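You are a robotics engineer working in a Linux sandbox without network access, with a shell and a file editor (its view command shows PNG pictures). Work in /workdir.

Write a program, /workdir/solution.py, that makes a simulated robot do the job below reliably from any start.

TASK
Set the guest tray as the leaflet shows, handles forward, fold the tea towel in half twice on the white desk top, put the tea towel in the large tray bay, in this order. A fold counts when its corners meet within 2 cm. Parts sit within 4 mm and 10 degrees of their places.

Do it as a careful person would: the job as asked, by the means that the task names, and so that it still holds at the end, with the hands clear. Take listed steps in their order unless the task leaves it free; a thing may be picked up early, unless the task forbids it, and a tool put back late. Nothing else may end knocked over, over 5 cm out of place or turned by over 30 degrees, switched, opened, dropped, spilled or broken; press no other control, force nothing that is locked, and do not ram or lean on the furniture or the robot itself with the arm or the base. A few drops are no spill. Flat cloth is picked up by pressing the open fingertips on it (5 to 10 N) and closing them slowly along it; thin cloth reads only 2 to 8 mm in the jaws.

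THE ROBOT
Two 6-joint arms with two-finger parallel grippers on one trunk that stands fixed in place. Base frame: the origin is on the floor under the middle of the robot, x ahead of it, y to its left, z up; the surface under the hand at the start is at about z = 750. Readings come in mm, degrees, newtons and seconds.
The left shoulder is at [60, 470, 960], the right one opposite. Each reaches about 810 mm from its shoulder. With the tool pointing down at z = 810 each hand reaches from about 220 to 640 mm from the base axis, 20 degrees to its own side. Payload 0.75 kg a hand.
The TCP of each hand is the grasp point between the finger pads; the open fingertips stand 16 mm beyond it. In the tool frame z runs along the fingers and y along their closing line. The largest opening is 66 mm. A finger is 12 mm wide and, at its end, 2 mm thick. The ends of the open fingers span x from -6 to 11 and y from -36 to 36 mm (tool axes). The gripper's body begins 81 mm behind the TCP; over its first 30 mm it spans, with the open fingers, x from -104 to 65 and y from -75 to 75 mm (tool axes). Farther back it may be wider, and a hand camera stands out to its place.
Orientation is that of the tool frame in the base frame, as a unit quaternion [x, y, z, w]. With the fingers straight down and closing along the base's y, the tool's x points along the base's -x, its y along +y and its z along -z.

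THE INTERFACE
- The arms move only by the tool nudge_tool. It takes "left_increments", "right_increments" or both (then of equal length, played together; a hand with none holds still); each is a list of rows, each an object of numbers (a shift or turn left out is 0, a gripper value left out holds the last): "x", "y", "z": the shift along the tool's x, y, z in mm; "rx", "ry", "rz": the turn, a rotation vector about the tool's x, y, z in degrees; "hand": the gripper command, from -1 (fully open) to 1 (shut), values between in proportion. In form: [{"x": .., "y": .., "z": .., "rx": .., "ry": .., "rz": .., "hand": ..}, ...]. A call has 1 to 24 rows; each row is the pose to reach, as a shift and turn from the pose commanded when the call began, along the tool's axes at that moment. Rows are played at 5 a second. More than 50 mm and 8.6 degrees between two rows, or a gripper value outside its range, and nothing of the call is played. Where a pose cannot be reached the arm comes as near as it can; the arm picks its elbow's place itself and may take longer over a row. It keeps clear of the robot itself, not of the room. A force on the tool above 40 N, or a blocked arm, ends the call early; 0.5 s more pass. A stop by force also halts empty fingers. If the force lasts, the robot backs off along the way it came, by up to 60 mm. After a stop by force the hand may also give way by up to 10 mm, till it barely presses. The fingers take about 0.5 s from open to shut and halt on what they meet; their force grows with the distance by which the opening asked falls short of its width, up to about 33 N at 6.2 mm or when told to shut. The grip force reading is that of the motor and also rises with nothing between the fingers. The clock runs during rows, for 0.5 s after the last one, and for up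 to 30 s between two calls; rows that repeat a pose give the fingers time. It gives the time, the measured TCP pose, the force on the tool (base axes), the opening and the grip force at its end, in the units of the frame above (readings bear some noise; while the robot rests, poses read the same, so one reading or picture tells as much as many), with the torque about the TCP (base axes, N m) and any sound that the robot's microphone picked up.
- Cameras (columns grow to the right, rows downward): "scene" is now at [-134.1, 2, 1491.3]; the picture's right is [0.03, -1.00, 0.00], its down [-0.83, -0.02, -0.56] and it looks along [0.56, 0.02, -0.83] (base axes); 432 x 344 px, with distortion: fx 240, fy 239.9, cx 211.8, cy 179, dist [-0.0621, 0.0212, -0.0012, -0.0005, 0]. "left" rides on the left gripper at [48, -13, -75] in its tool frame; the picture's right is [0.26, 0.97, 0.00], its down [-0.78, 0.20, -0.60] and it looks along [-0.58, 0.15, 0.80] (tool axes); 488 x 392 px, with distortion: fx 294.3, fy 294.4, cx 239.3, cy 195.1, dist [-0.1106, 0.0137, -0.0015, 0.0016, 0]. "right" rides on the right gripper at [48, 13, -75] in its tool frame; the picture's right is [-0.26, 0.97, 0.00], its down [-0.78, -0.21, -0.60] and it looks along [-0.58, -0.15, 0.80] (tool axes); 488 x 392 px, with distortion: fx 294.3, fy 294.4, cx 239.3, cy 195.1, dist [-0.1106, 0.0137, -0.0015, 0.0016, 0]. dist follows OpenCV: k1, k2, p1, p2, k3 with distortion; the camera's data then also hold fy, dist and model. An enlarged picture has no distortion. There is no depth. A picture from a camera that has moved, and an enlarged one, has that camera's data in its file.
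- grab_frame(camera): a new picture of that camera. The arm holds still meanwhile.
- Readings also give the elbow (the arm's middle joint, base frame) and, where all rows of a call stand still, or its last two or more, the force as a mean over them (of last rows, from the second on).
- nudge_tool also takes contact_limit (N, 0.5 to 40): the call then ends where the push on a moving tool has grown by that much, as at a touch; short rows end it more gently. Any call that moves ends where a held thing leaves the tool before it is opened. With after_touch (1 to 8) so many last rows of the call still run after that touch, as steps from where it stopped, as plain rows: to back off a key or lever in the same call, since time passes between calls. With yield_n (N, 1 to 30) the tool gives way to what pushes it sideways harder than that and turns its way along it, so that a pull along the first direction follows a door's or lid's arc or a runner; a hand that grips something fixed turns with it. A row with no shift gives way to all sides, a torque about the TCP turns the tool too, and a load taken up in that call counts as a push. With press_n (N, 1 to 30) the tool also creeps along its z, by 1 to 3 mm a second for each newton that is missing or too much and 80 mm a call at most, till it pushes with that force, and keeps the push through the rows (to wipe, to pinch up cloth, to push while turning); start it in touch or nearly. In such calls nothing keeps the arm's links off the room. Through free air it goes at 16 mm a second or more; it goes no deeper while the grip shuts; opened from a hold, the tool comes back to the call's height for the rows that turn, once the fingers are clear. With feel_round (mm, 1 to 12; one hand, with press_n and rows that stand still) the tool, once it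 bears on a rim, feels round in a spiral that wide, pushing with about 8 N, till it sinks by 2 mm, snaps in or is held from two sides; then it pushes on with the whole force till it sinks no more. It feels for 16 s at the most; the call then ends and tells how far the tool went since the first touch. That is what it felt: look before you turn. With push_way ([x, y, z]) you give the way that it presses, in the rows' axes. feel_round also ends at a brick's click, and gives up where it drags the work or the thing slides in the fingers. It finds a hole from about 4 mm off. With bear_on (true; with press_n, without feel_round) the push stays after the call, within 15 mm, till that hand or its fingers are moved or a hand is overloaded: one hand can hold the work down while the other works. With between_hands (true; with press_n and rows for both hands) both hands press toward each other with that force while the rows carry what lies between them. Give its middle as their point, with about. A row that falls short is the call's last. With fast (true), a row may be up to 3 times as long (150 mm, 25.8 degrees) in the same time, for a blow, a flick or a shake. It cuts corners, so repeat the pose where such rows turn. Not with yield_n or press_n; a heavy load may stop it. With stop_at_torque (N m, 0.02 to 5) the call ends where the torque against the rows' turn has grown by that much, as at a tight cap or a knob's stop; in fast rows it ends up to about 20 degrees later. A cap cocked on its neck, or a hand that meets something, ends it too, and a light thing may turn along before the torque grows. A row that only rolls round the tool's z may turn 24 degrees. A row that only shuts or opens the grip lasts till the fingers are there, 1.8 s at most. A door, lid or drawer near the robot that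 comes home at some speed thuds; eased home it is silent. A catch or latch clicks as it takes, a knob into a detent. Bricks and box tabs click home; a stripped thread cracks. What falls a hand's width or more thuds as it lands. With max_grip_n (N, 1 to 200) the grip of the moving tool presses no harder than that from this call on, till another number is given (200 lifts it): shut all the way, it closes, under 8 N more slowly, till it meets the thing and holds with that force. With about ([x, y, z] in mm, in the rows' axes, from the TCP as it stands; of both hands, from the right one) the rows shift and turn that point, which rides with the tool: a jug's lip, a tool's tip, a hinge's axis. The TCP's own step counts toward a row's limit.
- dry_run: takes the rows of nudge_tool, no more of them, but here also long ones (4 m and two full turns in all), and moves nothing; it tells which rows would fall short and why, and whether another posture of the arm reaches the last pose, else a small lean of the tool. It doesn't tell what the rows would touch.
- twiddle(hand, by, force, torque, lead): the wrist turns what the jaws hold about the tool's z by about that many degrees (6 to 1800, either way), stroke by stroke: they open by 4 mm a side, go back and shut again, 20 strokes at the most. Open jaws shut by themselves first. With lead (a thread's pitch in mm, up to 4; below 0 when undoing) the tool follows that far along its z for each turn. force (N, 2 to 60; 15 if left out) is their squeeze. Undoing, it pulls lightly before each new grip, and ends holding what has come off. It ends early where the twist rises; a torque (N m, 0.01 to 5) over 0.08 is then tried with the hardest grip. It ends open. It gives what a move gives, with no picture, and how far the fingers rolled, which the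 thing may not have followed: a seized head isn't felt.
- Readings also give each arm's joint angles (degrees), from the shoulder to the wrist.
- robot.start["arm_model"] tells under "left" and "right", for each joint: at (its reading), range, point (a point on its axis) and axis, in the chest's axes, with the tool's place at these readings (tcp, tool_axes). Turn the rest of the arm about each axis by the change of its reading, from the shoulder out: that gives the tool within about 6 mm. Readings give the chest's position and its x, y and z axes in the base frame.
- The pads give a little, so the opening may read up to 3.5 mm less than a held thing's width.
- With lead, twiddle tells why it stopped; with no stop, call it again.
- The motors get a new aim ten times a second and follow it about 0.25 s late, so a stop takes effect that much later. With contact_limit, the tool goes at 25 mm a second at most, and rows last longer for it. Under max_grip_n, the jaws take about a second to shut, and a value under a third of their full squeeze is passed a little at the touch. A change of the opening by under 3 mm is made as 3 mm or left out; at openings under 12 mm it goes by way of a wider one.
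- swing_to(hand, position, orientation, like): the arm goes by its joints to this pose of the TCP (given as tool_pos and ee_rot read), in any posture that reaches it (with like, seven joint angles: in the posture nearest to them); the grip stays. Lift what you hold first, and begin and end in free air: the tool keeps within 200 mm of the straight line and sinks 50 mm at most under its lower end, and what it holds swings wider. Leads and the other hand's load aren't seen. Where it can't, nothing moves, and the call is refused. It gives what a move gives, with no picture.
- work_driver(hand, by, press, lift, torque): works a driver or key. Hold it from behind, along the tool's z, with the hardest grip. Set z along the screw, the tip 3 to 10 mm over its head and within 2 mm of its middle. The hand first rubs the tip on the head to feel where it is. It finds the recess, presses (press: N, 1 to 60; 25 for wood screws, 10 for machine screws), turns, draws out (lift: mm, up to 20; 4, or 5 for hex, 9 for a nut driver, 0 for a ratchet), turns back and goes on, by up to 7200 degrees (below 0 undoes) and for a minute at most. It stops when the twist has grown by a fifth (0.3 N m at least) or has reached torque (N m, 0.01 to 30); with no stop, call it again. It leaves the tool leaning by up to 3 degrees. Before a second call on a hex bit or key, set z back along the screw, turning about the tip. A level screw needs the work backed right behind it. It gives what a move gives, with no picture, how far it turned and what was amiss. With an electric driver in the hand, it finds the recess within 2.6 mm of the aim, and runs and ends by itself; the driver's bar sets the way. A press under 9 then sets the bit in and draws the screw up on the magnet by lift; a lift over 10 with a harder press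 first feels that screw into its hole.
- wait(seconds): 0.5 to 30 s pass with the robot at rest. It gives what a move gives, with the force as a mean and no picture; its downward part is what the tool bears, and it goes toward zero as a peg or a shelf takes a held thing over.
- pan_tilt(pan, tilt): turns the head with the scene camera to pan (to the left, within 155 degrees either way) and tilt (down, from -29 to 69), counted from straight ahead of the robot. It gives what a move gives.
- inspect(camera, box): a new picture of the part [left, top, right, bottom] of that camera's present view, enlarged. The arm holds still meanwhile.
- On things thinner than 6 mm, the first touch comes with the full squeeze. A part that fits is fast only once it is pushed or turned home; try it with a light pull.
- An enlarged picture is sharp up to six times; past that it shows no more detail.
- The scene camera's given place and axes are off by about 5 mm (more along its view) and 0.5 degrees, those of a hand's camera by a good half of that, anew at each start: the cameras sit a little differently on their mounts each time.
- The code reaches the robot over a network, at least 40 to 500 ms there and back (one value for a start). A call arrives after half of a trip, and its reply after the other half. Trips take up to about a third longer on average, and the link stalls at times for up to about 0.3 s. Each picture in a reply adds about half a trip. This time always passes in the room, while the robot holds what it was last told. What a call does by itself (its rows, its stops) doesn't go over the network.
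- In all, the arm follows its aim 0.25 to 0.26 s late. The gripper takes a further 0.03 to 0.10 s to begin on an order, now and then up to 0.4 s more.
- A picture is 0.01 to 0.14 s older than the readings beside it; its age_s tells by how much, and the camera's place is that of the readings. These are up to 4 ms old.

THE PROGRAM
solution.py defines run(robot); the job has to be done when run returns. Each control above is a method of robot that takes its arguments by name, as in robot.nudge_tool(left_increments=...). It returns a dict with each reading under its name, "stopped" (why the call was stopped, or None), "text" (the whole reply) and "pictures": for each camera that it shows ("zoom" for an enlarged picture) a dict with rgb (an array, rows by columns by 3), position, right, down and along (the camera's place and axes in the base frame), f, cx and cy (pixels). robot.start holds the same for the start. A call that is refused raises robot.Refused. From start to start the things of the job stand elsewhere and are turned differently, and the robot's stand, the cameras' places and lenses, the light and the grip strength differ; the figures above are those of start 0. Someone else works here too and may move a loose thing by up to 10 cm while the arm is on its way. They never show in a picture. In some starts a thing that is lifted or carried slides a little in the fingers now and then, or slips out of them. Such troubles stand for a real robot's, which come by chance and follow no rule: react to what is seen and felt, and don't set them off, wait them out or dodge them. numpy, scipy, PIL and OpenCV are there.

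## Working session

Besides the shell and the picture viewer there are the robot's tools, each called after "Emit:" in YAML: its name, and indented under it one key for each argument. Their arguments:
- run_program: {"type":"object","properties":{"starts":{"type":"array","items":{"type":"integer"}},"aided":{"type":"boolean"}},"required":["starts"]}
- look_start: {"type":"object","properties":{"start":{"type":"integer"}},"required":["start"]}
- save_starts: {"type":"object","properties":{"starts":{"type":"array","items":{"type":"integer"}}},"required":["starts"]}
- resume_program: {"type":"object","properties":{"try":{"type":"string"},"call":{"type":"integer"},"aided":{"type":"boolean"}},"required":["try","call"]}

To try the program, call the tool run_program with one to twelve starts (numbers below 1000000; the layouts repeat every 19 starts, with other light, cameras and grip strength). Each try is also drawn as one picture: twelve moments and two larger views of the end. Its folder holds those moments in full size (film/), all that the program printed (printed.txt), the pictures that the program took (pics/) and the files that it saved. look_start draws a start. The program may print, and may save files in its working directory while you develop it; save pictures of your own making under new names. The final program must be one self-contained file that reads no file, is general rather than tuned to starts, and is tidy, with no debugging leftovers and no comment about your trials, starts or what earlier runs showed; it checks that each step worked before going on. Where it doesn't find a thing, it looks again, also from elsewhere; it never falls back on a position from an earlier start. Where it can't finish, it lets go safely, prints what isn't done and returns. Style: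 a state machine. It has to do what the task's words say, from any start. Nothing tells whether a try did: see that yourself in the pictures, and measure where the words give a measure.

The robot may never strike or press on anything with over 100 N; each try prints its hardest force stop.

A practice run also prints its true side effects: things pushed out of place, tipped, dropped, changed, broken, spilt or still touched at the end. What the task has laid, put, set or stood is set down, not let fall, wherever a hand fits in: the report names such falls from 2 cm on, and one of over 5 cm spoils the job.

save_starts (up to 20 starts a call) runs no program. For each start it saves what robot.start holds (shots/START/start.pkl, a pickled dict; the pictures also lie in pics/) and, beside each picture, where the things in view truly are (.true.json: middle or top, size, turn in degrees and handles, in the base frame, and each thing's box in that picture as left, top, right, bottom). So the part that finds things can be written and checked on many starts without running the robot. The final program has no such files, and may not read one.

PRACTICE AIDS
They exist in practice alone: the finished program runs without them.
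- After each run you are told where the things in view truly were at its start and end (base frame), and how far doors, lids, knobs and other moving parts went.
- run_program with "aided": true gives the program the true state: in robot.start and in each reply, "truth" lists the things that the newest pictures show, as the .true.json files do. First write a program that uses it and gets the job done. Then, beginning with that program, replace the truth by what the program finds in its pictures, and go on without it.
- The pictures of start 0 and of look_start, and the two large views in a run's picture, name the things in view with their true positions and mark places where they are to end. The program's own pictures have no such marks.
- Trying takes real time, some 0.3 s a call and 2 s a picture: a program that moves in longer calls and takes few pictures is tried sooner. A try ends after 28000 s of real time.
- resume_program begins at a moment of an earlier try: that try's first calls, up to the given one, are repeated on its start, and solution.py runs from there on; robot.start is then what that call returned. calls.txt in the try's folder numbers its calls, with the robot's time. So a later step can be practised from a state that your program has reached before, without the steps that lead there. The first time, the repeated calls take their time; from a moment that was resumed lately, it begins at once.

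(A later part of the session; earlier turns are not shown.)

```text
 right err [-1.1 -0.1 -0.1] rot [ 0.1  0.2 -0.1] q [ 41.5  45.6  54.5   0.2  80.  -53.4] F [-6.5 -5.7 -0.5] 50.5
 right err [ 1.2 -0.  -0. ] rot [ 0.2  0.1 -0.1] q [52.7 60.1 25.8  0.2 94.  77.8] F [-1.5 -2.8  1.7] 55.5
 right err [-0.1 -0.  -0.4] rot [-0.2 -0.1  0.2] q [48.2 37.5 76.2 -6.3 38.8 11.9] F [ 4.9  5.6 -1.3] 58.9
 right err [0.1 1.  0.4] rot [ 0.1 -0.2 -0.1] q [ 38.    2.1 113.1  -0.1  64.5  38.2] F [ 3.3  2.4 -1.1] 62.0
 down right err [-1.1 -1.4  1.3] rot [ 0.1  0.3 -0. ] q [ 37.6   5.1 116.7   0.4  58.5  37.4] F [1.1 1.4 3.2] 63.4
   settle [-0.3  0.7 -1. ]
   settle [ 0.2  0.3 -0.1]
   settle [ 0.2  0.3 -0.1]
 down right err [ 0.5 -0.7  0. ] rot [ 0.1 -0.1 -0.2] q [ 37.7   6.9 117.9   0.   55.   37.9] F [2.  0.3 1.8] 66.6
 right err [-0.3  0.8  0.5] rot [ 0.3  0.  -0.1] q [ 26.6  11.1 107.4   0.3  61.5 -43.5] F [-4.7 -2.  -0.6] 71.2
 down right err [ 0.3 -1.   0.9] rot [ 0.1 -0.1  0. ] q [ 26.4  14.5 110.1   0.   55.3 -43.7] F [-0.7  0.5  1.6] 72.5
   settle [-0.4 -0.1 -0.6]
   settle [-0.4 -0.1 -0.6]
   settle [-0.4 -0.1 -0.6]
 down right err [0.  0.8 0.8] rot [ 0.2 -0.  -0.2] q [ 26.6  16.2 110.9   0.2  52.8 -43.3] F [0.9 0.7 2.2] 74.7
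 right err [0.2 1.3 0.2] rot [ 0.3  0.1 -0.2] q [ 32.9  15.4 101.1   0.3  63.4 103. ] F [-4.3 -3.6 -0.3] 82.4
 down right err [0.7 0.8 0.6] rot [ 0.2 -0.5  0.1] q [ 33.   18.4 104.1  -0.   57.1 102.9] F [1.2 0.9 1.8] 83.7
   settle [-0.3  0.2 -1.2]
   settle [-0.3  0.2 -1.2]
   settle [-0.3  0.2 -1.2]
 down right err [ 0.5 -0.4  1.3] rot [ 0.2  0.  -0.2] q [ 32.7  20.  104.8   0.2  55.2 102.9] F [0.3 1.  2.5] 85.9
 right err [1.1 1.1 1. ] rot [ 0.   0.2 -0.1] q [ 43.8  -0.7 124.5 -14.2  46.3  52.9] F [ 3.1  2.8 -0.7] 90.6
 down right err [-0.5 -0.1  0.7] rot [ 0.1 -0.2  0.2] q [ 43.9   3.2 128.1 -16.7  38.8  55.9] F [ 1.6 -0.1  2.3] 91.9
   settle [-0.5 -0.1  0.7]
   settle [-0.5 -0.1  0.7]
   settle [-0.5 -0.1  0.7]
 down right err [-0.9 -1.1 -0.2] rot [-0.4  0.3 -0.2] q [ 43.9   5.7 128.7 -17.8  36.6  57.6] F [-0.9 -0.2  2.1] 93.1
real 126 cpu 1

start 3: the program ran to its end; ended at 122 s after 58 calls; force stops 0; side effects: none; picture: runs/007_start3/film.png
truly, at the start (base frame, mm): guest tray middle [401.0, 16.0, 760.0], turned -89.0 degrees; red cup holder middle [472.0, -419.0, 770.0], turned -106.0 degrees; small white cup middle [294.0, -300.0, 786.0], turned -90.0 degrees; yellow cup holder middle [294.0, -195.0, 776.0], turned 180.0 degrees; small white cup middle [460.0, -302.0, 786.0], turned -69.0 degrees; green cup holder middle [478.0, -196.0, 776.0], turned 119.0 degrees; small white cup middle [674.0, -350.0, 780.0], turned 1.0 degrees; blue cup holder middle [376.0, -195.0, 776.0], turned 180.0 degrees; small white cup middle [540.0, -300.0, 786.0], turned -90.0 degrees; tea towel middle [502.0, 405.0, 751.0], its own corners [[327.0, 587.0, 752.0], [270.0, 297.0, 751.0], [680.0, 222.0, 754.0], [732.0, 515.0, 752.0]],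 99% lying open; white desk top top [507.0, 34.0, 750.0], turned -90.0 degrees; large tray bay top [346.0, 15.0, 755.0], turned -89.0 degrees; cup board middle [414.0, -250.0, 753.0], turned -90.0 degrees; tray leaflet middle [704.0, -37.0, 883.0], turned -88.0 degrees
truly, at the end (base frame, mm): guest tray middle [401.0, 16.0, 760.0], turned -89.0 degrees; red cup holder middle [472.0, -419.0, 770.0], turned -106.0 degrees; small white cup middle [294.0, -300.0, 786.0], turned -90.0 degrees; yellow cup holder middle [294.0, -195.0, 776.0], turned 180.0 degrees; small white cup middle [460.0, -302.0, 786.0], turned -69.0 degrees; green cup holder middle [478.0, -196.0, 776.0], turned 119.0 degrees; small white cup middle [674.0, -350.0, 780.0], turned 1.0 degrees; blue cup holder middle [376.0, -195.0, 776.0], turned 180.0 degrees; small white cup middle [540.0, -300.0, 786.0], turned -90.0 degrees; tea towel middle [502.0, 405.0, 751.0], its own corners [[327.0, 587.0, 752.0], [270.0, 297.0, 751.0], [680.0, 222.0, 754.0], [732.0, 515.0, 752.0]], 99% lying open; white desk top top [507.0, 34.0, 750.0], turned -90.0 degrees; large tray bay top [346.0, 15.0, 755.0], turned -89.0 degrees
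8.4  -0.1  73.3  56.3] F [-4.2  3.2 -0.4] 27.7
 left err [-1.5 -0.2  0.3] rot [ 0.1  0.  -0.2] q [-50.8  48.1  48.8   0.1  83.2 -75.6] F [-5.4  6.5  0. ] 33.5
 left err [ 0.1  0.3 -0.3] rot [ 0.2 -0.1 -0.1] q [-45.4  31.2  87.7   4.8  33.4  -8.6] F [ 3.7 -4.2 -1.8] 37.6
 right err [ 0.1 -0.1 -0.1] rot [-0.2 -0.  -0. ] q [49.7 35.1 60.1 -0.1 85.  49.7] F [-3.7 -6.2  0.3] 53.0
 right err [ 1.2 -0.7 -0.8] rot [ 0.1 -0.1 -0.2] q [47.4 29.1 82.9 -0.5 57.8  2.8] F [ 3.5  5.5 -0.5] 56.5
 right err [-0.8 -0.   0.2] rot [-0.  0.  0.] q [ 41.3  42.5  60.2  -0.   77.3 -53.7] F [-6.8 -4.9 -0.8] 60.0
 right err [0.7 1.2 0. ] rot [0.4 0.  0. ] q [52.6 58.7 28.6  0.2 92.5 77.5] F [-0.6  0.   0.6] 66.0
 right err [-0.2 -1.3 -0.1] rot [-0.4  0.  -0.2] q [48.1 35.2 80.4 -6.8 37.2 12.6] F [ 3.6  5.8 -1.2] 70.3
 right err [1.  0.2 0.3] rot [ 0.1 -0.2  0.1] q [ 37.8   2.1 113.1  -0.1  64.5  37.7] F [ 4.2  2.6 -0.8] 74.1
 down right err [-0.3 -0.2  0.1] rot [ 0.1 -0.   0. ] q [ 37.8   5.3 116.7   0.1  58.   37.8] F [ 1.3 -0.4  1. ] 76.2
   settle [-0.3 -0.2  0.1]
   settle [-0.3 -0.2  0.1]
   settle [-0.3 -0.2  0.1]
 down right err [ 0.2  0.3 -0.2] rot [ 0.1 -0.   0.1] q [ 37.8   7.  117.8   0.1  55.1  37.7] F [0.6 0.4 2.4] 77.8
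 right err [0.3 0.2 1.5] rot [ 0.  -0.3  0. ] q [ 26.6  11.  107.3  -0.1  61.5 -43.4] F [-4.1 -0.7  0.3] 83.2
 down right err [0.4 0.  1. ] rot [ 0. -0.  0.] q [ 26.5  14.6 109.9   0.   55.5 -43.5] F [0.1 0.5 2.4] 85.3
   settle [ 0.4 -0.   1. ]
   settle [ 0.4 -0.   1. ]
   settle [ 0.4 -0.   1. ]
 down right err [ 0.9 -0.7 -0.5] rot [ 0.1  0.2 -0.4] q [ 26.3  16.5 110.8   0.3  52.9 -43.5] F [ 0.1 -0.1  2.1] 87.0
 right err [ 0.3  0.3 -0.4] rot [ 0.   0.3 -0.2] q [ 32.8  15.5 101.    0.2  63.7 103. ] F [-4.1 -3.2 -0.4] 95.8
 down right err [0.2 0.5 1.8] rot [ 0.3 -0.4  0.1] q [ 32.9  18.2 104.1   0.1  57.3 102.8] F [0.7 0.1 2.1] 97.9
   settle [ 0.4  0.9 -1. ]
   settle [-0.4 -0.4  0.1]
   settle [-0.4 -0.4  0.1]
 down right err [ 0.  -0.8  0.1] rot [ 0.2  0.  -0.5] q [ 32.7  20.  105.    0.2  55.  103.1] F [-0.2 -0.2  2.5] 102.1
 right err [0.5 0.2 0. ] rot [ 0.1 -0.3 -0.1] q [ 43.9  -1.  125.2 -14.7  45.6  53.4] F [ 4.3  2.5 -1.8] 107.4
 down right err [0.  0.4 1.7] rot [ 0.1 -0.1  0.2] q [ 43.9   3.2 127.8 -16.4  39.1  55.6] F [0.4 0.9 2.6] 109.6
   settle [-0.4 -0.5 -1.6]
   settle [-0.3 -1.  -0.5]
   settle [-0.2  0.9  0. ]
 down right err [0.6 0.4 1.5] rot [0.1 0.1 0.1] q [ 43.8   5.5 128.6 -17.4  36.2  56.9] F [1.2 0.1 1.3] 115.3
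real 138 cpu 1

start 4: the program ran to its end; ended at 106 s after 57 calls; force stops 0; side effects: none; picture: runs/007_start4/film.png
truly, at the start (base frame, mm): guest tray middle [408.0, 18.0, 760.0], turned -93.0 degrees; red cup holder middle [521.0, -428.0, 770.0], turned -84.0 degrees; small white cup middle [294.0, -300.0, 786.0], turned -90.0 degrees; yellow cup holder middle [350.0, -421.0, 770.0], turned 107.0 degrees; small white cup middle [386.0, -288.0, 786.0], turned -80.0 degrees; green cup holder middle [540.0, -195.0, 776.0], turned -180.0 degrees; small white cup middle [696.0, -331.0, 780.0], turned -74.0 degrees; blue cup holder middle [376.0, -195.0, 776.0], turned -180.0 degrees; small white cup middle [485.0, -294.0, 786.0], turned -11.0 degrees; tea towel middle [503.0, 400.0, 751.0], its own corners [[328.0, 583.0, 752.0], [271.0, 293.0, 751.0], [681.0, 217.0, 754.0], [733.0, 509.0, 752.0]], 99% lying open; white desk top top [507.0, 35.0, 750.0], turned -90.0 degrees; large tray bay top [354.0, 21.0, 755.0], turned -93.0 degrees; cup board middle [414.0, -250.0, 753.0], turned -90.0 degrees; tray leaflet middle [703.0, -58.0, 883.0], turned -89.0 degrees
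truly, at the end (base frame, mm): guest tray middle [408.0, 18.0, 760.0], turned -93.0 degrees; red cup holder middle [521.0, -428.0, 770.0], turned -84.0 degrees; small white cup middle [294.0, -300.0, 786.0], turned -90.0 degrees; yellow cup holder middle [350.0, -421.0, 770.0], turned 107.0 degrees; small white cup middle [386.0, -288.0, 786.0], turned -80.0 degrees; green cup holder middle [540.0, -195.0, 776.0], turned -180.0 degrees; small white cup middle [696.0, -331.0, 780.0], turned -74.0 degrees; blue cup holder middle [376.0, -195.0, 776.0], turned -180.0 degrees; small white cup middle [485.0, -294.0, 786.0], turned -11.0 degrees; tea towel middle [503.0, 400.0, 751.0], its own corners [[328.0, 583.0, 752.0], [271.0, 293.0, 751.0], [681.0, 217.0, 754.0], [733.0, 509.0, 752.0]], 99% lying open; white desk top top [507.0, 35.0, 750.0], turned -90.0 degrees; large tray bay top [354.0, 21.0, 755.0], turned -93.0 degrees
  66.4  -0.1  74.4  57.3] F [-6.1  4.   0.3] 23.9
 left err [-1.6 -1.1 -0.2] rot [-0.1 -0.  -0.4] q [-50.1  49.   47.2  -0.1  83.7 -74.7] F [-5.4  5.7 -1. ] 29.4
 left err [1.3 1.7 0. ] rot [ 0.1 -0.2  0.4] q [-44.5  31.7  86.8   4.4  33.6  -8. ] F [ 4.5 -5.3 -1.3] 33.2
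 right err [-0.2  0.1 -0.2] rot [-0.5 -0.   0.2] q [49.4 36.8 57.1 -0.3 86.4 49.2] F [-4.2 -6.1 -1.3] 47.5
 right err [1.2 0.  0. ] rot [ 0.1 -0.1 -0. ] q [47.  30.3 80.7 -0.4 58.8  2.2] F [ 4.4  6.  -0.1] 50.4
 right err [-0.2 -0.6 -0.6] rot [ 0.2  0.1 -0.1] q [ 40.8  44.2  57.3   0.2  78.4 -54.2] F [-7.1 -4.9 -0.1] 53.4
 right err [2.9 1.8 3.8] rot [ 0.7 -0.4  0. ] q [52.  64.6 16.1  0.1 98.5 77. ] F [0.4 0.9 0.9] 58.7
 right err [-2.4 -1.4 -3. ] rot [-0.8  0.4 -0.3] q [47.8 36.5 78.4 -6.4 38.4 12.1] F [ 4.8  6.4 -1.1] 62.4
 right err [ 0.4  0.1 -0.1] rot [ 0.2 -0.2  0.2] q [ 37.8   2.  113.3   0.   64.4  37.6] F [ 2.6  2.9 -0.9] 65.8
 down right err [ 0.2 -1.7 -0.1] rot [-0.3  0.1 -0.1] q [ 37.7   5.4 116.5  -0.2  58.4  38. ] F [0.3 0.6 1.9] 67.6
   settle [-0.4  0.5 -0.7]
   settle [-0.4  0.5 -0.7]
   settle [-0.4  0.5 -0.7]
 down right err [0.2 1.2 0.7] rot [ 0.1 -0.   0.1] q [ 38.    7.  117.6   0.1  55.3  37.8] F [0.1 1.5 1.6] 70.0
 right err [ 0.1  1.4 -0.3] rot [-0.1 -0.1  0.3] q [ 26.8  11.3 107.2  -0.1  61.5 -43.4] F [-4.3 -2.  -0.2] 74.9
 down right err [0.4 0.8 1.4] rot [ 0.1 -0.2  0.4] q [ 26.6  14.5 110.    0.   55.3 -43.8] F [0.6 1.7 1.4] 76.5
   settle [-0.3 -0.6 -1.3]
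   settle [-0.7  0.  -0.3]
   settle [-0.7  0.  -0.3]
 down right err [1.8 0.  1.7] rot [-0.1 -0.3  0. ] q [ 26.5  16.2 110.7  -0.2  52.8 -43.4] F [1.4 0.3 1.8] 80.1
 right err [ 0.3 -0.  -0.2] rot [ 0.2  0.  -0.4] q [ 32.8  15.3 101.3   0.2  63.3 103.1] F [-3.8 -3.  -0.6] 88.1
 down right err [ 1.2 -0.1  1.1] rot [-0.  -0.4  0.4] q [ 32.9  18.4 103.9  -0.3  57.4 102.7] F [1.4 0.2 1.9] 89.7
   settle [-0.1  0.1 -0.4]
   settle [-0.1  0.1 -0.4]
   settle [-0.1  0.1 -0.4]
 down right err [-1.5  0.8 -0.3] rot [-0.1  0.3  0.4] q [ 33.1  20.2 104.8   0.2  55.3 102.6] F [-0.5 -0.3  1.2] 92.1
 right err [ 0.9 -0.   1.5] rot [ 0.2 -0.1 -0.4] q [ 43.8  -1.1 124.9 -14.4  46.1  53.3] F [ 3.8  2.6 -0.4] 97.0
 down right err [0.5 0.5 0.3] rot [-0.   0.2  0. ] q [ 43.8   3.6 127.6 -16.3  39.2  55.6] F [ 1.  -0.5  2.1] 98.7
   settle [0.5 0.5 0.3]
   settle [0.5 0.5 0.3]
   settle [0.5 0.5 0.3]
 down right err [0.  0.1 0.5] rot [ 0.   0.1 -0.1] q [ 43.9   5.6 128.7 -17.6  36.1  57.4] F [ 1.5 -0.5  1.6] 100.0
real 129 cpu 1

start 5: the program ran to its end; ended at 92 s after 56 calls; force stops 0; side effects: none; picture: runs/007_start5/film.png
truly, at the start (base frame, mm): guest tray middle [409.0, 30.0, 760.0], turned -94.0 degrees; red cup holder middle [458.0, -195.0, 776.0], turned 180.0 degrees; small white cup middle [396.0, -416.0, 780.0], turned 88.0 degrees; yellow cup holder middle [294.0, -195.0, 776.0], turned 180.0 degrees; small white cup middle [377.0, -239.0, 786.0], turned -73.0 degrees; green cup holder middle [540.0, -195.0, 776.0], turned 180.0 degrees; small white cup middle [539.0, -286.0, 786.0], turned -11.0 degrees; blue cup holder middle [487.0, -430.0, 770.0], turned -19.0 degrees; small white cup middle [675.0, -388.0, 780.0], turned 112.0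 degrees; tea towel middle [488.0, 351.0, 751.0], its own corners [[265.0, 469.0, 752.0], [300.0, 178.0, 756.0], [714.0, 232.0, 754.0], [672.0, 526.0, 752.0]], 99% lying open; white desk top top [507.0, 34.0, 750.0], turned -90.0 degrees; large tray bay top [355.0, 34.0, 755.0], turned -94.0 degrees
truly, at the end (base frame, mm): guest tray middle [409.0, 30.0, 760.0], turned -94.0 degrees; red cup holder middle [458.0, -195.0, 776.0], turned 180.0 degrees; small white cup middle [396.0, -416.0, 780.0], turned 88.0 degrees; yellow cup holder middle [294.0, -195.0, 776.0], turned 180.0 degrees; small white cup middle [377.0, -239.0, 786.0], turned -73.0 degrees; green cup holder middle [540.0, -195.0, 776.0], turned 180.0 degrees; small white cup middle [539.0, -286.0, 786.0], turned -11.0 degrees; blue cup holder middle [487.0, -430.0, 770.0], turned -19.0 degrees; small white cup middle [675.0, -388.0, 780.0], turned 112.0 degrees; tea towel middle [488.0, 351.0, 751.0], its own corners [[265.0, 469.0, 752.0], [300.0, 178.0, 756.0], [714.0, 232.0, 754.0], [672.0, 526.0, 752.0]], 99% lying open; white desk top top [507.0, 34.0, 750.0], turned -90.0 degrees; large tray bay top [355.0, 34.0, 755.0], turned -94.0 degrees
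73.2  58.1] F [-5.1  3.5  0.7] 18.0
 left err [-0.1 -0.8 -0.2] rot [ 0. -0. -0.] q [-49.1  46.8  51.4   0.   81.8 -74.1] F [-5.1  4.9 -0.1] 22.8
 left err [ 1.1 -0.  -0.1] rot [ 0.   0.2 -0. ] q [-43.3  30.6  88.6   2.7  33.   -5.3] F [ 4.5 -4.9 -1.7] 26.0
 right err [ 0.3 -0.1 -0.2] rot [ 0.1  0.2 -0.1] q [49.9 39.2 52.8  0.2 88.  50. ] F [-4.8 -6.2 -1.3] 39.4
 right err [ 1.1 -1.2 -0.9] rot [-0.2 -0.  -0. ] q [47.8 32.2 77.6 -0.7 60.3  3.1] F [ 4.   5.8 -0.6] 41.8
 right err [ 0.3 -0.1  0.6] rot [ 0.2 -0.2 -0.1] q [ 41.8  46.5  52.8   0.   80.5 -53.2] F [-6.1 -5.3 -0.4] 44.5
 right err [0.4 3.1 5.5] rot [ 0.7 -0.5  0.3] q [53.1 64.5 16.   0.  98.6 77.9] F [ 0.6 -0.5  0.6] 49.3
 right err [-0.8 -3.2 -6. ] rot [-0.8  0.4 -0.1] q [48.3 38.5 75.4 -6.6 39.4 12.5] F [ 4.   5.2 -1.6] 52.6
 right err [-0.6 -1.  -0.9] rot [ 0.1  0.2 -0.3] q [ 37.7   2.1 113.4   0.3  64.6  37.9] F [2.7 2.3 0.5] 55.6
 down right err [0.3 0.8 1.7] rot [-0.1 -0.  -0.1] q [ 38.    5.4 116.2  -0.1  58.5  38.2] F [1.3 0.2 1.9] 56.8
   settle [-0.2 -0.5 -0. ]
   settle [-0.2 -0.5 -0. ]
   settle [-0.2 -0.5 -0. ]
 down right err [ 1.   0.8 -0.3] rot [ 0.  -0.   0.5] q [ 37.9   7.2 117.5  -0.   55.3  37.4] F [0.5 0.7 2.9] 59.0
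 right err [2.  0.3 0.8] rot [-0.1 -0.6 -0. ] q [ 26.7  11.1 107.3  -0.4  61.1 -43.1] F [-2.7 -1.6 -0.4] 63.6
 down right err [-2.3 -0.3  0. ] rot [0.2 0.4 0.2] q [ 26.5  14.4 110.3   0.4  55.5 -43.9] F [0.3 0.8 2.4] 64.9
   settle [ 0.7  0.1 -1.3]
   settle [ 0.6 -0.3  0.7]
   settle [ 0.6 -0.3  0.7]
 down right err [-1.3 -0.5  0.3] rot [-0.1  0.2 -0.1] q [ 26.6  16.2 111.1  -0.   52.9 -43.3] F [ 0.2 -0.2  2.3] 68.0
 right err [-0.1  0.7 -0.4] rot [ 0.2  0.1 -0.3] q [ 32.9  15.4 101.2   0.3  63.4 103. ] F [-4.3 -2.5 -0.4] 75.5
 down right err [-0.1 -0.3  1.4] rot [0.2 0.  0.2] q [ 32.8  18.3 103.9   0.2  57.7 102.5] F [0.3 0.7 1.9] 76.7
   settle [-0.1 -0.3  1.4]
   settle [-0.1 -0.3  1.4]
   settle [-0.1 -0.3  1.4]
 down right err [ 0.5 -0.  -0.4] rot [-0.1  0.1  0.1] q [ 32.9  20.3 104.7  -0.1  55.2 102.8] F [0.4 0.5 2.6] 78.1
 right err [-0.   0.6 -0.4] rot [ 0.3  0.1 -0.2] q [ 43.8  -0.9 125.1 -14.2  45.7  53.1] F [ 3.1  2.7 -0.4] 82.6
 down right err [-0.5  0.9  1. ] rot [ 0.   0.1 -0.2] q [ 44.1   3.4 127.7 -16.5  39.2  56.2] F [ 0.2 -0.3  2.4] 83.9
   settle [-0.2 -0.2 -0.5]
   settle [-0.2 -0.2 -0.5]
   settle [-0.2 -0.2 -0.5]
 down right err [ 0.6 -0.1  0.3] rot [ 0.   0.2 -0.3] q [ 43.7   5.7 128.6 -17.5  36.2  57.4] F [-0.2  0.9  1.5] 86.0
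real 118 cpu 1

start 6: the program ran to its end; ended at 105 s after 60 calls; force stops 0; side effects: none; picture: runs/007_start6/film.png
truly, at the start (base frame, mm): guest tray middle [364.0, -30.0, 760.0], turned -90.0 degrees; red cup holder middle [281.0, -451.0, 770.0], turned 72.0 degrees; small white cup middle [244.0, -350.0, 786.0], turned -90.0 degrees; yellow cup holder middle [244.0, -245.0, 776.0], turned 180.0 degrees; small white cup middle [384.0, -339.0, 786.0], turned 169.0 degrees; green cup holder middle [439.0, -239.0, 776.0], turned 54.0 degrees; small white cup middle [450.0, -468.0, 780.0], turned 2.0 degrees; blue cup holder middle [326.0, -245.0, 776.0], turned 180.0 degrees; small white cup middle [666.0, -360.0, 780.0], turned -66.0 degrees; tea towel middle [487.0, 371.0, 751.0], its own corners [[303.0, 545.0, 752.0], [260.0, 253.0, 751.0], [673.0, 196.0, 754.0], [712.0, 491.0, 752.0]], 99% lying open; white desk top top [457.0, -16.0, 750.0], turned -90.0 degrees; large tray bay top [309.0, -30.0, 755.0], turned -90.0 degrees; cup board middle [364.0, -300.0, 753.0], turned -90.0 degrees; tray leaflet middle [648.0, -92.0, 883.0], turned -88.0 degrees
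truly, at the end (base frame, mm): guest tray middle [364.0, -30.0, 760.0], turned -90.0 degrees; red cup holder middle [281.0, -451.0, 770.0], turned 72.0 degrees; small white cup middle [244.0, -350.0, 786.0], turned -90.0 degrees; yellow cup holder middle [244.0, -245.0, 776.0], turned 180.0 degrees; small white cup middle [384.0, -339.0, 786.0], turned 169.0 degrees; green cup holder middle [439.0, -239.0, 776.0], turned 54.0 degrees; small white cup middle [450.0, -468.0, 780.0], turned 2.0 degrees; blue cup holder middle [326.0, -245.0, 776.0], turned 180.0 degrees; small white cup middle [666.0, -360.0, 780.0], turned -66.0 degrees; tea towel middle [487.0, 371.0, 751.0], its own corners [[303.0, 545.0, 752.0], [260.0, 253.0, 751.0], [673.0, 196.0, 754.0], [712.0, 491.0, 752.0]], 99% lying open; white desk top top [457.0, -16.0, 750.0], turned -90.0 degrees; large tray bay top [309.0, -30.0, 755.0], turned -90.0 degrees
F [-4.5  5.1 -0.7] 24.6
 left err [0.5 0.3 0.2] rot [ 0.2  0.  -0.3] q [-56.4  53.8  38.    0.1  88.4 -81.1] F [-1.3  3.4  0.5] 29.7
 left err [-0.7 -0.  -0.8] rot [ 0.2  0.1 -0.1] q [-52.5  33.   84.5  10.   35.6 -19.1] F [ 4.3 -5.2 -1.8] 33.2
 right err [ 1.7 -0.  -0.6] rot [-0.1 -0.1 -0.2] q [49.4 22.5 81.1 -0.2 76.4 49.7] F [-3.1 -4.6 -1. ] 46.3
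 right err [ 0.9 -0.4  0. ] rot [-0.2 -0.  -0. ] q [47.  19.1 99.3 -0.6 51.7  2.3] F [ 2.3  4.2 -1.1] 49.0
 right err [-0.3 -0.1 -1.2] rot [0.2 0.  0.1] q [ 40.   30.6  81.8   0.1  67.5 -55.2] F [-5.5 -3.   0.3] 51.8
 right err [-0.6 -0.1  0.5] rot [ 0.1 -0.   0.2] q [52.8 39.3 65.1  0.  75.5 77.6] F [-3.3 -2.7  0.7] 57.0
 right err [ 0.3  0.4 -0.3] rot [ 0.  -0.  -0.4] q [47.7 25.5 97.8 -7.8 29.2 13.9] F [ 3.7  3.8 -1.3] 60.5
 right err [1.4 0.8 0.9] rot [-0.2 -0.   0.3] q [ 37.9   2.4 112.6  -0.2  65.1  37.7] F [2.7 3.  0. ] 63.4
 down right err [-0.9 -1.4  0.7] rot [ 0.   0.2 -0.2] q [ 37.7   5.2 116.7   0.2  58.3  37.8] F [0.4 1.2 2.4] 64.8
   settle [ 0.9  0.4 -1. ]
   settle [-0.3  0.5  0.3]
   settle [-0.3  0.5  0.3]
 down right err [-0.7 -0.7 -0.5] rot [-0.  -0.1  0. ] q [ 37.9   6.8 118.1  -0.1  55.   37.9] F [0.4 0.8 1.8] 68.2
 right err [ 0.8 -1.2 -0.4] rot [ 0.2 -0.  -0.4] q [ 26.3  11.2 107.4   0.1  61.3 -43.4] F [-3.7 -1.  -0.2] 72.8
 down right err [-1.  -0.1  0.7] rot [-0.3 -0.   0.4] q [ 26.7  14.5 110.2  -0.3  55.5 -43.5] F [ 0.2 -0.3  2. ] 74.3
   settle [ 0.4  0.7 -0.3]
   settle [ 0.4 -0.7  0.7]
   settle [-1.  -0.2 -0.7]
 down right err [0.2 0.4 0.4] rot [-0.1 -0.1 -0.4] q [ 26.7  16.3 110.9  -0.1  52.8 -42.9] F [ 0.9 -0.1  1.7] 78.8
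 right err [ 0.7 -0.1  0.2] rot [-0.3 -0.1  0.1] q [ 33.   15.5 101.   -0.3  63.7 103. ] F [-2.8 -3.6 -0.3] 86.5
 down right err [-0.1  0.7 -0.5] rot [-0.  -0.   0.1] q [ 33.   18.6 103.9  -0.   57.5 102.9] F [-0.2  0.7  1.8] 88.0
   settle [-0.1  0.7 -0.5]
   settle [-0.1  0.7 -0.5]
   settle [-0.1  0.7 -0.5]
 down right err [-0.9  0.   0.8] rot [ 0.1 -0.1 -0. ] q [ 33.   19.8 105.1   0.1  55.  103. ] F [ 1.  -0.4  1.5] 89.3
 right err [-0.4 -0.7 -0.2] rot [-0.1  0.2 -0.1] q [ 43.8  -0.9 125.1 -14.4  46.1  53. ] F [ 2.3  2.2 -0.5] 94.0
 down right err [ 0.3  1.  -0.2] rot [ 0.2 -0.1  0. ] q [ 43.9   3.6 127.8 -16.5  38.7  55.9] F [ 0.4 -0.4  1.3] 95.4
   settle [ 0.6 -1.   0. ]
   settle [-0.4  0.5  0.3]
   settle [-0.4  0.5  0.3]
 down right err [-0.6  0.8  0. ] rot [-0.1  0.1  0.1] q [ 44.1   5.7 128.7 -17.8  36.2  57.5] F [0.1 0.5 1.6] 98.8
real 136 cpu 1

start 7: the program ran to its end; ended at 108 s after 57 calls; force stops 0; side effects: none; picture: runs/007_start7/film.png
truly, at the start (base frame, mm): guest tray middle [400.0, 49.0, 760.0], turned -93.0 degrees; red cup holder middle [450.0, -175.0, 776.0], turned 179.0 degrees; small white cup middle [455.0, -429.0, 780.0], turned 83.0 degrees; yellow cup holder middle [287.0, -172.0, 776.0], turned 179.0 degrees; small white cup middle [458.0, -267.0, 786.0], turned -6.0 degrees; green cup holder middle [643.0, -411.0, 770.0], turned 89.0 degrees; small white cup middle [542.0, -251.0, 786.0], turned 152.0 degrees; blue cup holder middle [365.0, -169.0, 776.0], turned 9.0 degrees; small white cup middle [546.0, -170.0, 786.0], turned -87.0 degrees; tea towel middle [496.0, 405.0, 751.0], its own corners [[340.0, 605.0, 752.0], [253.0, 323.0, 751.0], [653.0, 204.0, 754.0], [735.0, 490.0, 752.0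]], 99% lying open; white desk top top [507.0, 34.0, 750.0], turned -90.0 degrees; large tray bay top [346.0, 52.0, 755.0], turned -93.0 degrees; cup board middle [405.0, -229.0, 753.0], turned -91.0 degrees
truly, at the end (base frame, mm): guest tray middle [400.0, 49.0, 760.0], turned -93.0 degrees; red cup holder middle [450.0, -175.0, 776.0], turned 179.0 degrees; small white cup middle [455.0, -429.0, 780.0], turned 83.0 degrees; yellow cup holder middle [287.0, -172.0, 776.0], turned 179.0 degrees; small white cup middle [458.0, -267.0, 786.0], turned -6.0 degrees; green cup holder middle [643.0, -411.0, 770.0], turned 89.0 degrees; small white cup middle [542.0, -251.0, 786.0], turned 152.0 degrees; blue cup holder middle [365.0, -169.0, 776.0], turned 9.0 degrees; small white cup middle [546.0, -170.0, 786.0], turned -87.0 degrees; tea towel middle [496.0, 405.0, 751.0], its own corners [[340.0, 605.0, 752.0], [253.0, 323.0, 751.0], [653.0, 204.0, 754.0], [735.0, 490.0, 752.0]], 99% lying open; white desk top top [507.0, 34.0, 750.0], turned -90.0 degrees; large tray bay top [346.0, 52.0, 755.0], turned -93.0 degrees
0.   70.3  59.4] F [-5.4  3.8 -0.6] 23.9
 left err [-0.4  0.4 -0.1] rot [ 0. -0. -0.] q [-48.5  41.2  61.6   0.   77.1 -73.4] F [-4.8  5.3 -0.4] 29.2
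 left err [-1.5 -1.1 -0.6] rot [0.1 0.  0.1] q [-42.8  27.3  94.6   2.8  30.2  -4.9] F [ 3.9 -4.8 -2. ] 33.0
 right err [-1.  -1.8  0.9] rot [-0.2 -0.1 -0.1] q [52.1 41.3 48.9 -0.2 90.  52.2] F [-5.2 -7.5 -1.6] 47.4
 right err [ 2.1  0.2 -1.1] rot [ 0.2 -0.2 -0.1] q [50.  33.9 74.7 -1.1 61.2  5.6] F [ 4.9  5.9 -0.8] 50.3
 right err [ 0.8 -0.7 -0.1] rot [0.2 0.  0.1] q [ 43.7  48.4  49.2   0.1  82.2 -51.4] F [-7.  -5.9 -0.3] 53.4
 right err [-0.2 -0.8 -3.9] rot [-0.5  0.3  0.2] q [55.  65.5 15.8 -0.  99.3 79.8] F [-2.  -2.7  1.7] 59.0
 right err [-0.2  1.2  4.2] rot [ 0.4 -0.2 -0.1] q [50.6 39.4 71.9 -7.6 40.9 15.3] F [ 4.6  5.9 -1.2] 62.7
 right err [ 1.3 -0.3  0.7] rot [ 0.1 -0.1  0. ] q [ 37.7   2.1 113.    0.   64.7  37.7] F [ 3.   3.  -0.1] 66.2
 down right err [-0.7  0.1  0.1] rot [-0.1 -0.1 -0.2] q [ 38.1   5.3 116.7  -0.2  58.1  38.4] F [0.6 0.3 2.4] 68.0
   settle [-0.7  0.1  0.1]
   settle [-0.7  0.1  0.1]
   settle [-0.7  0.1  0.1]
 down right err [-0.4  0.1  0.3] rot [0.1 0.2 0.3] q [ 37.8   7.  117.7   0.3  55.4  37.3] F [-0.1  0.8  2.4] 69.3
 right err [0.4 0.6 2. ] rot [ 0.3 -0.1 -0.1] q [ 26.5  11.  107.2   0.3  61.6 -43.5] F [-4.4 -1.3 -0.1] 74.3
 down right err [1.3 0.8 0.3] rot [ 0.2 -0.4  0. ] q [ 26.6  14.6 110.1  -0.1  54.9 -43.4] F [0.5 0.  1.6] 76.0
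   settle [ 0.3  0.1 -0.7]
   settle [ 0.3  0.1 -0.7]
   settle [ 0.3  0.1 -0.7]
 down right err [-1.3 -0.1  0.2] rot [-0.1  0.2  0. ] q [ 26.7  16.2 111.1  -0.   52.9 -43.4] F [0.2 1.1 1.7] 78.5
 right err [ 0.2 -0.1  0.1] rot [-0.4 -0.4  0.4] q [ 33.2  15.3 101.3  -0.6  63.3 103.1] F [-1.7 -2.6  0.1] 86.6
 down right err [0.7 1.3 0.9] rot [ 0.4 -0.2 -0.3] q [ 32.9  18.4 103.9   0.3  57.3 103. ] F [1.1 0.8 2. ] 88.3
   settle [-0.1  0.2 -0.7]
   settle [-0.1  0.2 -0.7]
   settle [-0.1  0.2 -0.7]
 down right err [ 0.2 -0.3  1. ] rot [0.  0.3 0.1] q [ 32.8  20.1 104.6   0.2  55.5 102.5] F [0.6 1.5 2.1] 90.9
 right err [ 0.   1.2 -0.9] rot [ 0.1 -0.3 -0.2] q [ 44.1  -0.8 125.2 -14.8  45.5  53.9] F [ 2.7  2.7 -0.2] 95.8
 down right err [-0.5 -0.9 -0.1] rot [ 0.  -0.1 -0.1] q [ 43.9   3.3 128.1 -16.7  38.8  56.1] F [ 0.7 -0.3  1.6] 97.5
   settle [ 0.4 -0.6 -0.7]
   settle [ 0.9  0.3 -0. ]
   settle [-0.   0.8  0.8]
 down right err [ 0.7 -0.2  0.6] rot [ 0.1 -0.1  0. ] q [ 43.7   5.5 128.8 -17.7  35.9  57.2] F [0.6 0.6 2. ] 102.4
real 142 cpu 1

start 8: the program ran to its end; ended at 117 s after 58 calls; force stops 0; side effects: none; picture: runs/007_start8/film.png
truly, at the start (base frame, mm): guest tray middle [368.0, -18.0, 760.0], turned -87.0 degrees; red cup holder middle [415.0, -346.0, 776.0], turned -95.0 degrees; small white cup middle [249.0, -481.0, 780.0], turned 68.0 degrees; yellow cup holder middle [244.0, -245.0, 776.0], turned 180.0 degrees; small white cup middle [326.0, -350.0, 786.0], turned -90.0 degrees; green cup holder middle [456.0, -252.0, 776.0], turned 19.0 degrees; small white cup middle [334.0, -480.0, 780.0], turned -171.0 degrees; blue cup holder middle [329.0, -236.0, 776.0], turned -94.0 degrees; small white cup middle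 [621.0, -379.0, 780.0], turned 63.0 degrees; tea towel middle [464.0, 397.0, 751.0], its own corners [[247.0, 527.0, 752.0], [268.0, 233.0, 751.0], [684.0, 267.0, 754.0], [657.0, 563.0, 752.0]], 99% lying open; white desk top top [457.0, -16.0, 750.0], turned -90.0 degrees; large tray bay top [314.0, -20.0, 755.0], turned -87.0 degrees; cup board middle [364.0, -300.0, 753.0], turned -90.0 degrees; tray leaflet middle [651.0, -101.0, 883.0], turned -90.0 degrees
truly, at the end (base frame, mm): guest tray middle [368.0, -18.0, 760.0], turned -87.0 degrees; red cup holder middle [415.0, -346.0, 776.0], turned -95.0 degrees; small white cup middle [249.0, -481.0, 780.0], turned 68.0 degrees; yellow cup holder middle [244.0, -245.0, 776.0], turned 180.0 degrees; small white cup middle [326.0, -350.0, 786.0], turned -90.0 degrees; green cup holder middle [456.0, -252.0, 776.0], turned 19.0 degrees; small white cup middle [334.0, -480.0, 780.0], turned -171.0 degrees; blue cup holder middle [329.0, -236.0, 776.0], turned -94.0 degrees; small white cup middle [621.0, -379.0, 780.0], turned 63.0 degrees; tea towel middle [464.0, 397.0, 751.0], its own corners [[247.0, 527.0, 752.0], [268.0, 233.0, 751.0], [684.0, 267.0, 754.0], [657.0, 563.0, 752.0]], 99% lying open; white desk top top [457.0, -16.0, 750.0], turned -90.0 degrees; large tray bay top [314.0, -20.0, 755.0], turned -87.0 degrees; cup board middle [364.0, -300.0, 753.0], turned -90.0 degrees
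  69.4  -0.2  73.4  50.9] F [-5.1  4.8 -0.1] 26.9
 left err [-1.4 -1.4 -0. ] rot [ 0.2 -0.2 -0.2] q [-55.7  50.8  43.8   0.3  85.4 -80.5] F [-4.9  6.9  0.3] 32.5
 left err [2.  0.8 0.4] rot [-0.2 -0.1  0.2] q [-50.9  31.7  86.7   9.2  34.1 -17.5] F [ 3.4 -5.3 -0.8] 36.6
 right err [1.  3.1 0.8] rot [-0.1 -0.   0. ] q [50.2 25.2 76.5 -0.1 78.4 50.3] F [-2.8 -4.3 -0.3] 51.5
 right err [-0.8  0.2  0.9] rot [-0.  -0.1 -0.2] q [47.9 20.7 96.5 -0.7 52.8  3.4] F [ 3.4  4.5 -1.6] 54.8
 right err [-0.6 -0.5  0.2] rot [ 0.1  0.2 -0.1] q [ 40.7  32.6  78.1   0.2  69.5 -54.3] F [-3.8 -3.6  0.3] 58.2
 right err [1.5 1.7 0.3] rot [ 0.1 -0.   0.4] q [53.2 42.8 58.8  0.  78.3 77.8] F [0.5 0.5 0.5] 64.0
 right err [-1.8 -1.2 -1.2] rot [-0.1  0.  -0. ] q [48.3 27.  95.3 -7.9 30.3 14.2] F [ 3.1  4.7 -1.1] 68.1
 right err [-0.7  0.5  1.2] rot [-0.1 -0.2 -0.5] q [ 38.1   1.9 113.1  -0.3  64.8  38.7] F [ 2.1  3.6 -0.7] 71.5
 down right err [-1.2 -0.9 -0.8] rot [0.  0.2 0.1] q [ 37.8   5.3 116.8   0.2  58.1  37.6] F [0.  1.6 1.2] 73.5
   settle [1.4 0.5 0.2]
   settle [-0.8 -0.6 -0.5]
   settle [-0.4  0.2  0.1]
 down right err [ 0.7 -0.  -0.1] rot [-0.2  0.1 -0.1] q [ 37.9   7.2 117.5  -0.1  55.5  38.1] F [0.4 0.3 1.5] 78.8
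 right err [ 1.3 -0.1  2.7] rot [ 0.  -0.  -0.1] q [ 26.5  11.1 106.8   0.   62.  -43.4] F [-4.1 -2.  -0.7] 84.0
 down right err [0.6 2.4 0.2] rot [ 0.2 -0.   0.3] q [ 26.8  14.8 109.7   0.2  55.4 -43.6] F [0.1 0.9 1.8] 86.1
   settle [-0.3  0.7 -0.3]
   settle [-0.3  0.7 -0.3]
   settle [-0.3  0.7 -0.3]
 down right err [-0.6 -1.9  0. ] rot [-0.2 -0.1 -0.2] q [ 26.5  16.1 111.3  -0.3  52.6 -43.2] F [0.1 1.1 1.1] 88.8
 right err [1.2 0.2 0.6] rot [-0.2 -0.1 -0.2] q [ 33.   15.5 100.9  -0.3  63.7 103.3] F [-2.9 -1.9 -0.2] 97.2
 down right err [-0.6  0.5  0.2] rot [ 0.1 -0.1 -0.2] q [ 33.   18.4 104.1   0.1  57.4 103.2] F [0.1 0.8 1.3] 99.3
   settle [-0.6  0.5  0.2]
   settle [-0.6  0.5  0.2]
   settle [-0.6  0.5  0.2]
 down right err [ 0.8 -1.2 -0.3] rot [-0.1 -0.1  0.5] q [ 32.8  20.1 104.9  -0.1  55.  102.3] F [1.2 0.2 1.7] 100.8
 right err [ 1.8 -0.2  0.9] rot [ 0.   0.1 -0.1] q [ 43.6  -0.8 124.7 -14.3  46.1  52.7] F [ 3.5  2.7 -0.2] 106.2
 down right err [-0.2  0.6 -1. ] rot [0.1 0.1 0.4] q [ 43.9   3.6 127.9 -16.5  38.6  55.5] F [0.5 0.1 1.8] 108.2
   settle [-0.2 -0.7 -0.3]
   settle [-0.2 -0.7 -0.3]
   settle [-0.2 -0.7 -0.3]
 down right err [0.3 0.4 0.9] rot [-0.  -0.2  0.3] q [ 44.    5.5 128.8 -17.9  36.   57.3] F [0.5 0.7 2.1] 111.0
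real 144 cpu 1

start 9: the program ran to its end; ended at 101 s after 60 calls; force stops 0; side effects: none; picture: runs/007_start9/film.png
truly, at the start (base frame, mm): guest tray middle [370.0, -31.0, 760.0], turned -87.0 degrees; red cup holder middle [408.0, -245.0, 776.0], turned 180.0 degrees; small white cup middle [266.0, -355.0, 786.0], turned -90.0 degrees; yellow cup holder middle [244.0, -245.0, 776.0], turned 180.0 degrees; small white cup middle [468.0, -463.0, 780.0], turned 154.0 degrees; green cup holder middle [490.0, -245.0, 776.0], turned 180.0 degrees; small white cup middle [351.0, -343.0, 786.0], turned 120.0 degrees; blue cup holder middle [326.0, -245.0, 776.0], turned 180.0 degrees; small white cup middle [490.0, -350.0, 786.0], turned -90.0 degrees; tea towel middle [444.0, 373.0, 751.0], its own corners [[221.0, 493.0, 752.0], [256.0, 200.0, 751.0], [670.0, 253.0, 754.0], [629.0, 548.0, 752.0]], 99% lying open; white desk top top [457.0, -16.0, 750.0], turned -90.0 degrees; large tray bay top [316.0, -33.0, 755.0], turned -87.0 degrees; cup board middle [364.0, -300.0, 753.0], turned -90.0 degrees; tray leaflet middle [659.0, -105.0, 883.0], turned -90.0 degrees
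truly, at the end (base frame, mm): guest tray middle [370.0, -31.0, 760.0], turned -87.0 degrees; red cup holder middle [408.0, -245.0, 776.0], turned 180.0 degrees; small white cup middle [266.0, -355.0, 786.0], turned -90.0 degrees; yellow cup holder middle [244.0, -245.0, 776.0], turned 180.0 degrees; small white cup middle [468.0, -463.0, 780.0], turned 154.0 degrees; green cup holder middle [490.0, -245.0, 776.0], turned 180.0 degrees; small white cup middle [351.0, -343.0, 786.0], turned 120.0 degrees; blue cup holder middle [326.0, -245.0, 776.0], turned 180.0 degrees; small white cup middle [490.0, -350.0, 786.0], turned -90.0 degrees; tea towel middle [444.0, 373.0, 751.0], its own corners [[221.0, 493.0, 752.0], [256.0, 200.0, 751.0], [670.0, 253.0, 754.0], [629.0, 548.0, 752.0]], 99% lying open; white desk top top [457.0, -16.0, 750.0], turned -90.0 degrees; large tray bay top [316.0, -33.0, 755.0], turned -87.0 degrees
 ] F [-6.   4.2  0.1] 23.3
 left err [-0.4 -1.3  0.3] rot [-0.2  0.1 -0.4] q [-56.   55.4  34.9  -0.2  89.5 -80.6] F [ 1.9 -1.   1. ] 28.3
 left err [0.  0.3 1.8] rot [ 0.2  0.1 -0.1] q [-51.9  33.6  82.9   9.3  36.6 -17.9] F [ 2.5 -5.5 -1.5] 31.6
 right err [-0.2  1.6  2.3] rot [ 0.3 -0.1 -0. ] q [48.9 22.8 80.1  0.1 76.8 48.9] F [-3.2 -3.9 -1.5] 44.4
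 right err [ 0.5 -3.5 -1.3] rot [-0.5 -0.1  0.1] q [46.2 19.4 99.1 -0.8 51.8  1.5] F [ 3.8  4.1 -1.9] 46.8
 right err [-0.4  0.4  1.6] rot [ 0.2  0.  -0.2] q [ 39.5  31.2  80.3   0.1  68.5 -55.3] F [-4.6 -3.1 -0.2] 49.5
 right err [-0.5  1.3  0.2] rot [0.  0.2 0.3] q [52.3 40.4 63.2  0.2 76.5 76.9] F [-3.7 -5.7  0.2] 54.4
 right err [ 0.5 -1.7 -1.2] rot [ 0.1 -0.3 -0.1] q [46.8 25.8 97.5 -6.9 28.7 12.1] F [ 3.9  4.5 -1.4] 57.8
 right err [-0.3  0.6  0.5] rot [-0.1  0.1 -0.1] q [ 38.    2.2 112.9  -0.   65.   38.1] F [ 3.6  2.3 -1.2] 60.5
 down right err [-0.1  0.   0.8] rot [ 0.1 -0.1 -0.1] q [ 37.9   5.2 116.6   0.   58.   38. ] F [0.5 0.5 1.4] 61.8
   settle [-0.1 -0.   0.8]
   settle [-0.1 -0.   0.8]
   settle [-0.1 -0.   0.8]
 down right err [ 0.3  0.  -0.9] rot [ 0.  -0.1  0. ] q [ 37.9   7.1 117.9  -0.1  55.   37.9] F [-0.1  0.   2.3] 63.0
 right err [-1.   2.   0.9] rot [ 0.1  0.1 -0. ] q [ 26.8  11.1 107.3   0.1  61.7 -43.2] F [-3.6 -1.5 -1. ] 67.7
 down right err [ 0.8 -1.7  0.3] rot [-0.1  0.1  0. ] q [ 26.3  14.7 109.9  -0.   55.5 -43.7] F [0.1 0.7 0.6] 69.0
   settle [-0.4 -0.1 -1.6]
   settle [-0.6  0.5  1.4]
   settle [-0.3 -0.1  0.5]
 down right err [-0.1  0.  -1.4] rot [ 0.1  0.2 -0.6] q [ 26.5  16.5 110.9   0.3  52.7 -43.1] F [0.3 0.1 1.3] 73.3
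 right err [-0.9  1.1  1. ] rot [-0.1  0.3 -0.5] q [ 33.   15.4 100.9   0.1  64.  103.4] F [-3.4 -2.4 -0.1] 80.9
 down right err [ 1.1 -0.5  0.5] rot [-0.1 -0.1  0.4] q [ 32.8  18.6 103.8  -0.1  57.6 102.5] F [ 0.1 -0.1  1.9] 82.2
   settle [-0.8 -0.1 -1.8]
   settle [1.3 0.4 1.7]
   settle [-1.   0.2 -1.1]
 down right err [-0.8 -1.7 -0.4] rot [-0.1  0.2 -0.7] q [ 32.8  20.  105.    0.   55.2 103.5] F [-1.1 -1.1  0.6] 86.8
 right err [ 2.   0.2 -1.3] rot [0.1 0.4 0. ] q [ 43.4  -0.5 124.7 -13.8  45.8  52.2] F [ 2.3  2.5 -1.6] 91.3
 down right err [-0.5  0.1  1.7] rot [ 0.1 -0.1 -0.2] q [ 43.9   3.2 127.9 -16.5  39.1  56.1] F [0.3 0.4 1.5] 92.6
   settle [ 0.2 -0.2 -0.5]
   settle [ 0.2 -0.2 -0.5]
   settle [ 0.2 -0.2 -0.5]
 down right err [-0.2 -0.6  0.6] rot [ 0.1 -0.1 -0.1] q [ 43.8   5.4 129.  -17.7  35.9  57.5] F [0.4 1.8 2.3] 94.9
real 131 cpu 1
```

```bash
cd /workdir; cat runs/007_start0/printed.txt
```

```text
 left err [1.9 1.3 2.2] rot [0.2 0.2 0.1] q [ 38.8 -16.  112.4   0.3  83.7   8.6] F [2.6 2.  1.3] 5.5
 right err [-0.3  0.4 -0.8] rot [-0.1  0.3  0.2] q [-38.8 -16.4 113.3  -0.2  83.3  -9. ] F [ 3.4 -1.3  1.5] 10.8
 left err [-4.9 -3.1 -2.7] rot [ 0.1  0.2 -0.1] q [-46.6  27.   74.3  -0.1  79.  -46.5] F [-3.8  4.5  0. ] 19.5
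 left err [1.8 0.9 0.3] rot [-0.1 -0.3  0.2] q [-43.2  23.   92.9  -0.2  53.8   1.8] F [ 4.1 -3.7 -1.2] 22.8
 left err [-0.2  2.   0.1] rot [-0.  -0.  -0.1] q [-37.   35.7  72.6  -0.   71.7  58.1] F [-5.7  3.2  0. ] 26.3
 left err [-0.4 -2.   0. ] rot [ 0.  -0.1 -0.2] q [-49.8  45.   54.6   0.1  80.3 -74.6] F [-5.5  6.4 -0.8] 32.2
 left err [1.2 0.7 0.4] rot [-0.1  0.2  0.1] q [-43.7  29.3  90.8   3.   32.   -6. ] F [ 4.3 -4.  -2.1] 36.3
 right err [-0.8 -1.2 -0.9] rot [ 0. -0. -0.] q [50.8 37.7 55.6 -0.  86.7 50.8] F [-4.5 -6.5 -0.9] 51.4
 right err [ 3.  -0.9  1.9] rot [-0.  -0.3 -0.3] q [48.6 31.3 78.6 -1.1 59.9  4.3] F [ 3.8  4.6 -0.8] 54.7
 right err [-1.1 -0.4 -1.3] rot [0.2 0.  0.3] q [ 42.5  45.1  55.7   0.1  79.1 -52.8] F [-5.9 -5.   0. ] 58.2
 right err [-0.5  1.5 -0.7] rot [-0.3  0.3  0.2] q [53.8 62.5 21.2  0.1 96.7 78.7] F [-3.6 -6.5 -0.2] 64.1
 right err [ 1.7 -0.7  1.5] rot [ 0.1 -0.2 -0.6] q [49.2 37.3 76.3 -7.4 38.7 14.4] F [ 4.7  5.9 -1.3] 68.3
 right err [ 1.7  0.5 -1.2] rot [ 0.1 -0.   0.5] q [ 37.7   2.5 112.9   0.1  64.5  37.2] F [2.8 2.6 0. ] 72.2
 down right err [-1.1 -0.9  0.6] rot [-0.2  0.1  0.3] q [ 37.9   5.2 116.6  -0.1  58.4  37.7] F [0.8 0.  1.4] 74.2
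   settle [-0.7 -1.  -0.5]
   settle [1.1 0.9 0.5]
   settle [-0.7 -0.1 -0. ]
 down right err [ 1.1 -0.5  1.3] rot [ 0.2 -0.3  0.1] q [ 37.7   6.7 117.9  -0.   55.   37.6] F [-0.2  1.   1.7] 79.6
 right err [-0.   0.2  0.3] rot [ 0.1  0.1 -0.3] q [ 26.5  11.2 107.3   0.1  61.6 -43.3] F [-3.6 -0.4  0. ] 84.8
 down right err [ 0.6 -1.   0.1] rot [-0.  -0.2  0. ] q [ 26.4  14.6 110.1  -0.1  55.2 -43.5] F [ 0.4 -0.1  1.9] 86.9
   settle [-0.7  2.  -0.5]
   settle [-0.2 -0.6 -0.4]
   settle [-0.2 -0.6 -0.4]
 down right err [1.2 0.5 1.6] rot [ 0.  -0.3 -0.4] q [ 26.6  16.2 110.8  -0.1  52.8 -43. ] F [0.5 0.8 2.3] 91.0
 right err [ 1.6 -1.  -0.2] rot [-0.1 -0.2  0.1] q [ 32.8  15.4 101.1  -0.2  63.4 102.8] F [-4.6 -3.9 -0.7] 99.5
 down right err [-0.3  0.1  1.2] rot [-0.  -0.3 -0.3] q [ 33.   18.3 104.1  -0.2  57.5 103.4] F [ 0.1 -0.3  1.4] 101.6
   settle [-0.3  0.1  1.2]
   settle [-0.3  0.1  1.2]
   settle [-0.3  0.1  1.2]
 down right err [ 1.2 -0.1 -0.7] rot [0.3 0.1 0.1] q [ 32.7  20.3 104.7   0.4  54.9 102.3] F [0.3 0.6 1.9] 103.3
 right err [0.2 0.3 0. ] rot [-0.2 -0.1  0.3] q [ 44.   -0.9 125.  -14.6  45.9  52.9] F [ 3.2  2.7 -1.2] 108.5
 down right err [0.5 0.6 0. ] rot [ 0.1  0.2 -0.2] q [ 43.8   3.6 127.6 -16.2  39.   55.8] F [-0.1 -0.8  2. ] 110.6
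   settle [ 0.5  0.6 -0. ]
   settle [ 0.5  0.6 -0. ]
   settle [ 0.5  0.6 -0. ]
 down right err [-1.8  0.1  1. ] rot [ 0.2 -0.1  0. ] q [ 44.1   5.2 129.1 -17.7  35.9  57.5] F [ 1.1 -0.2  2.3] 112.1
real 143 cpu 1
```

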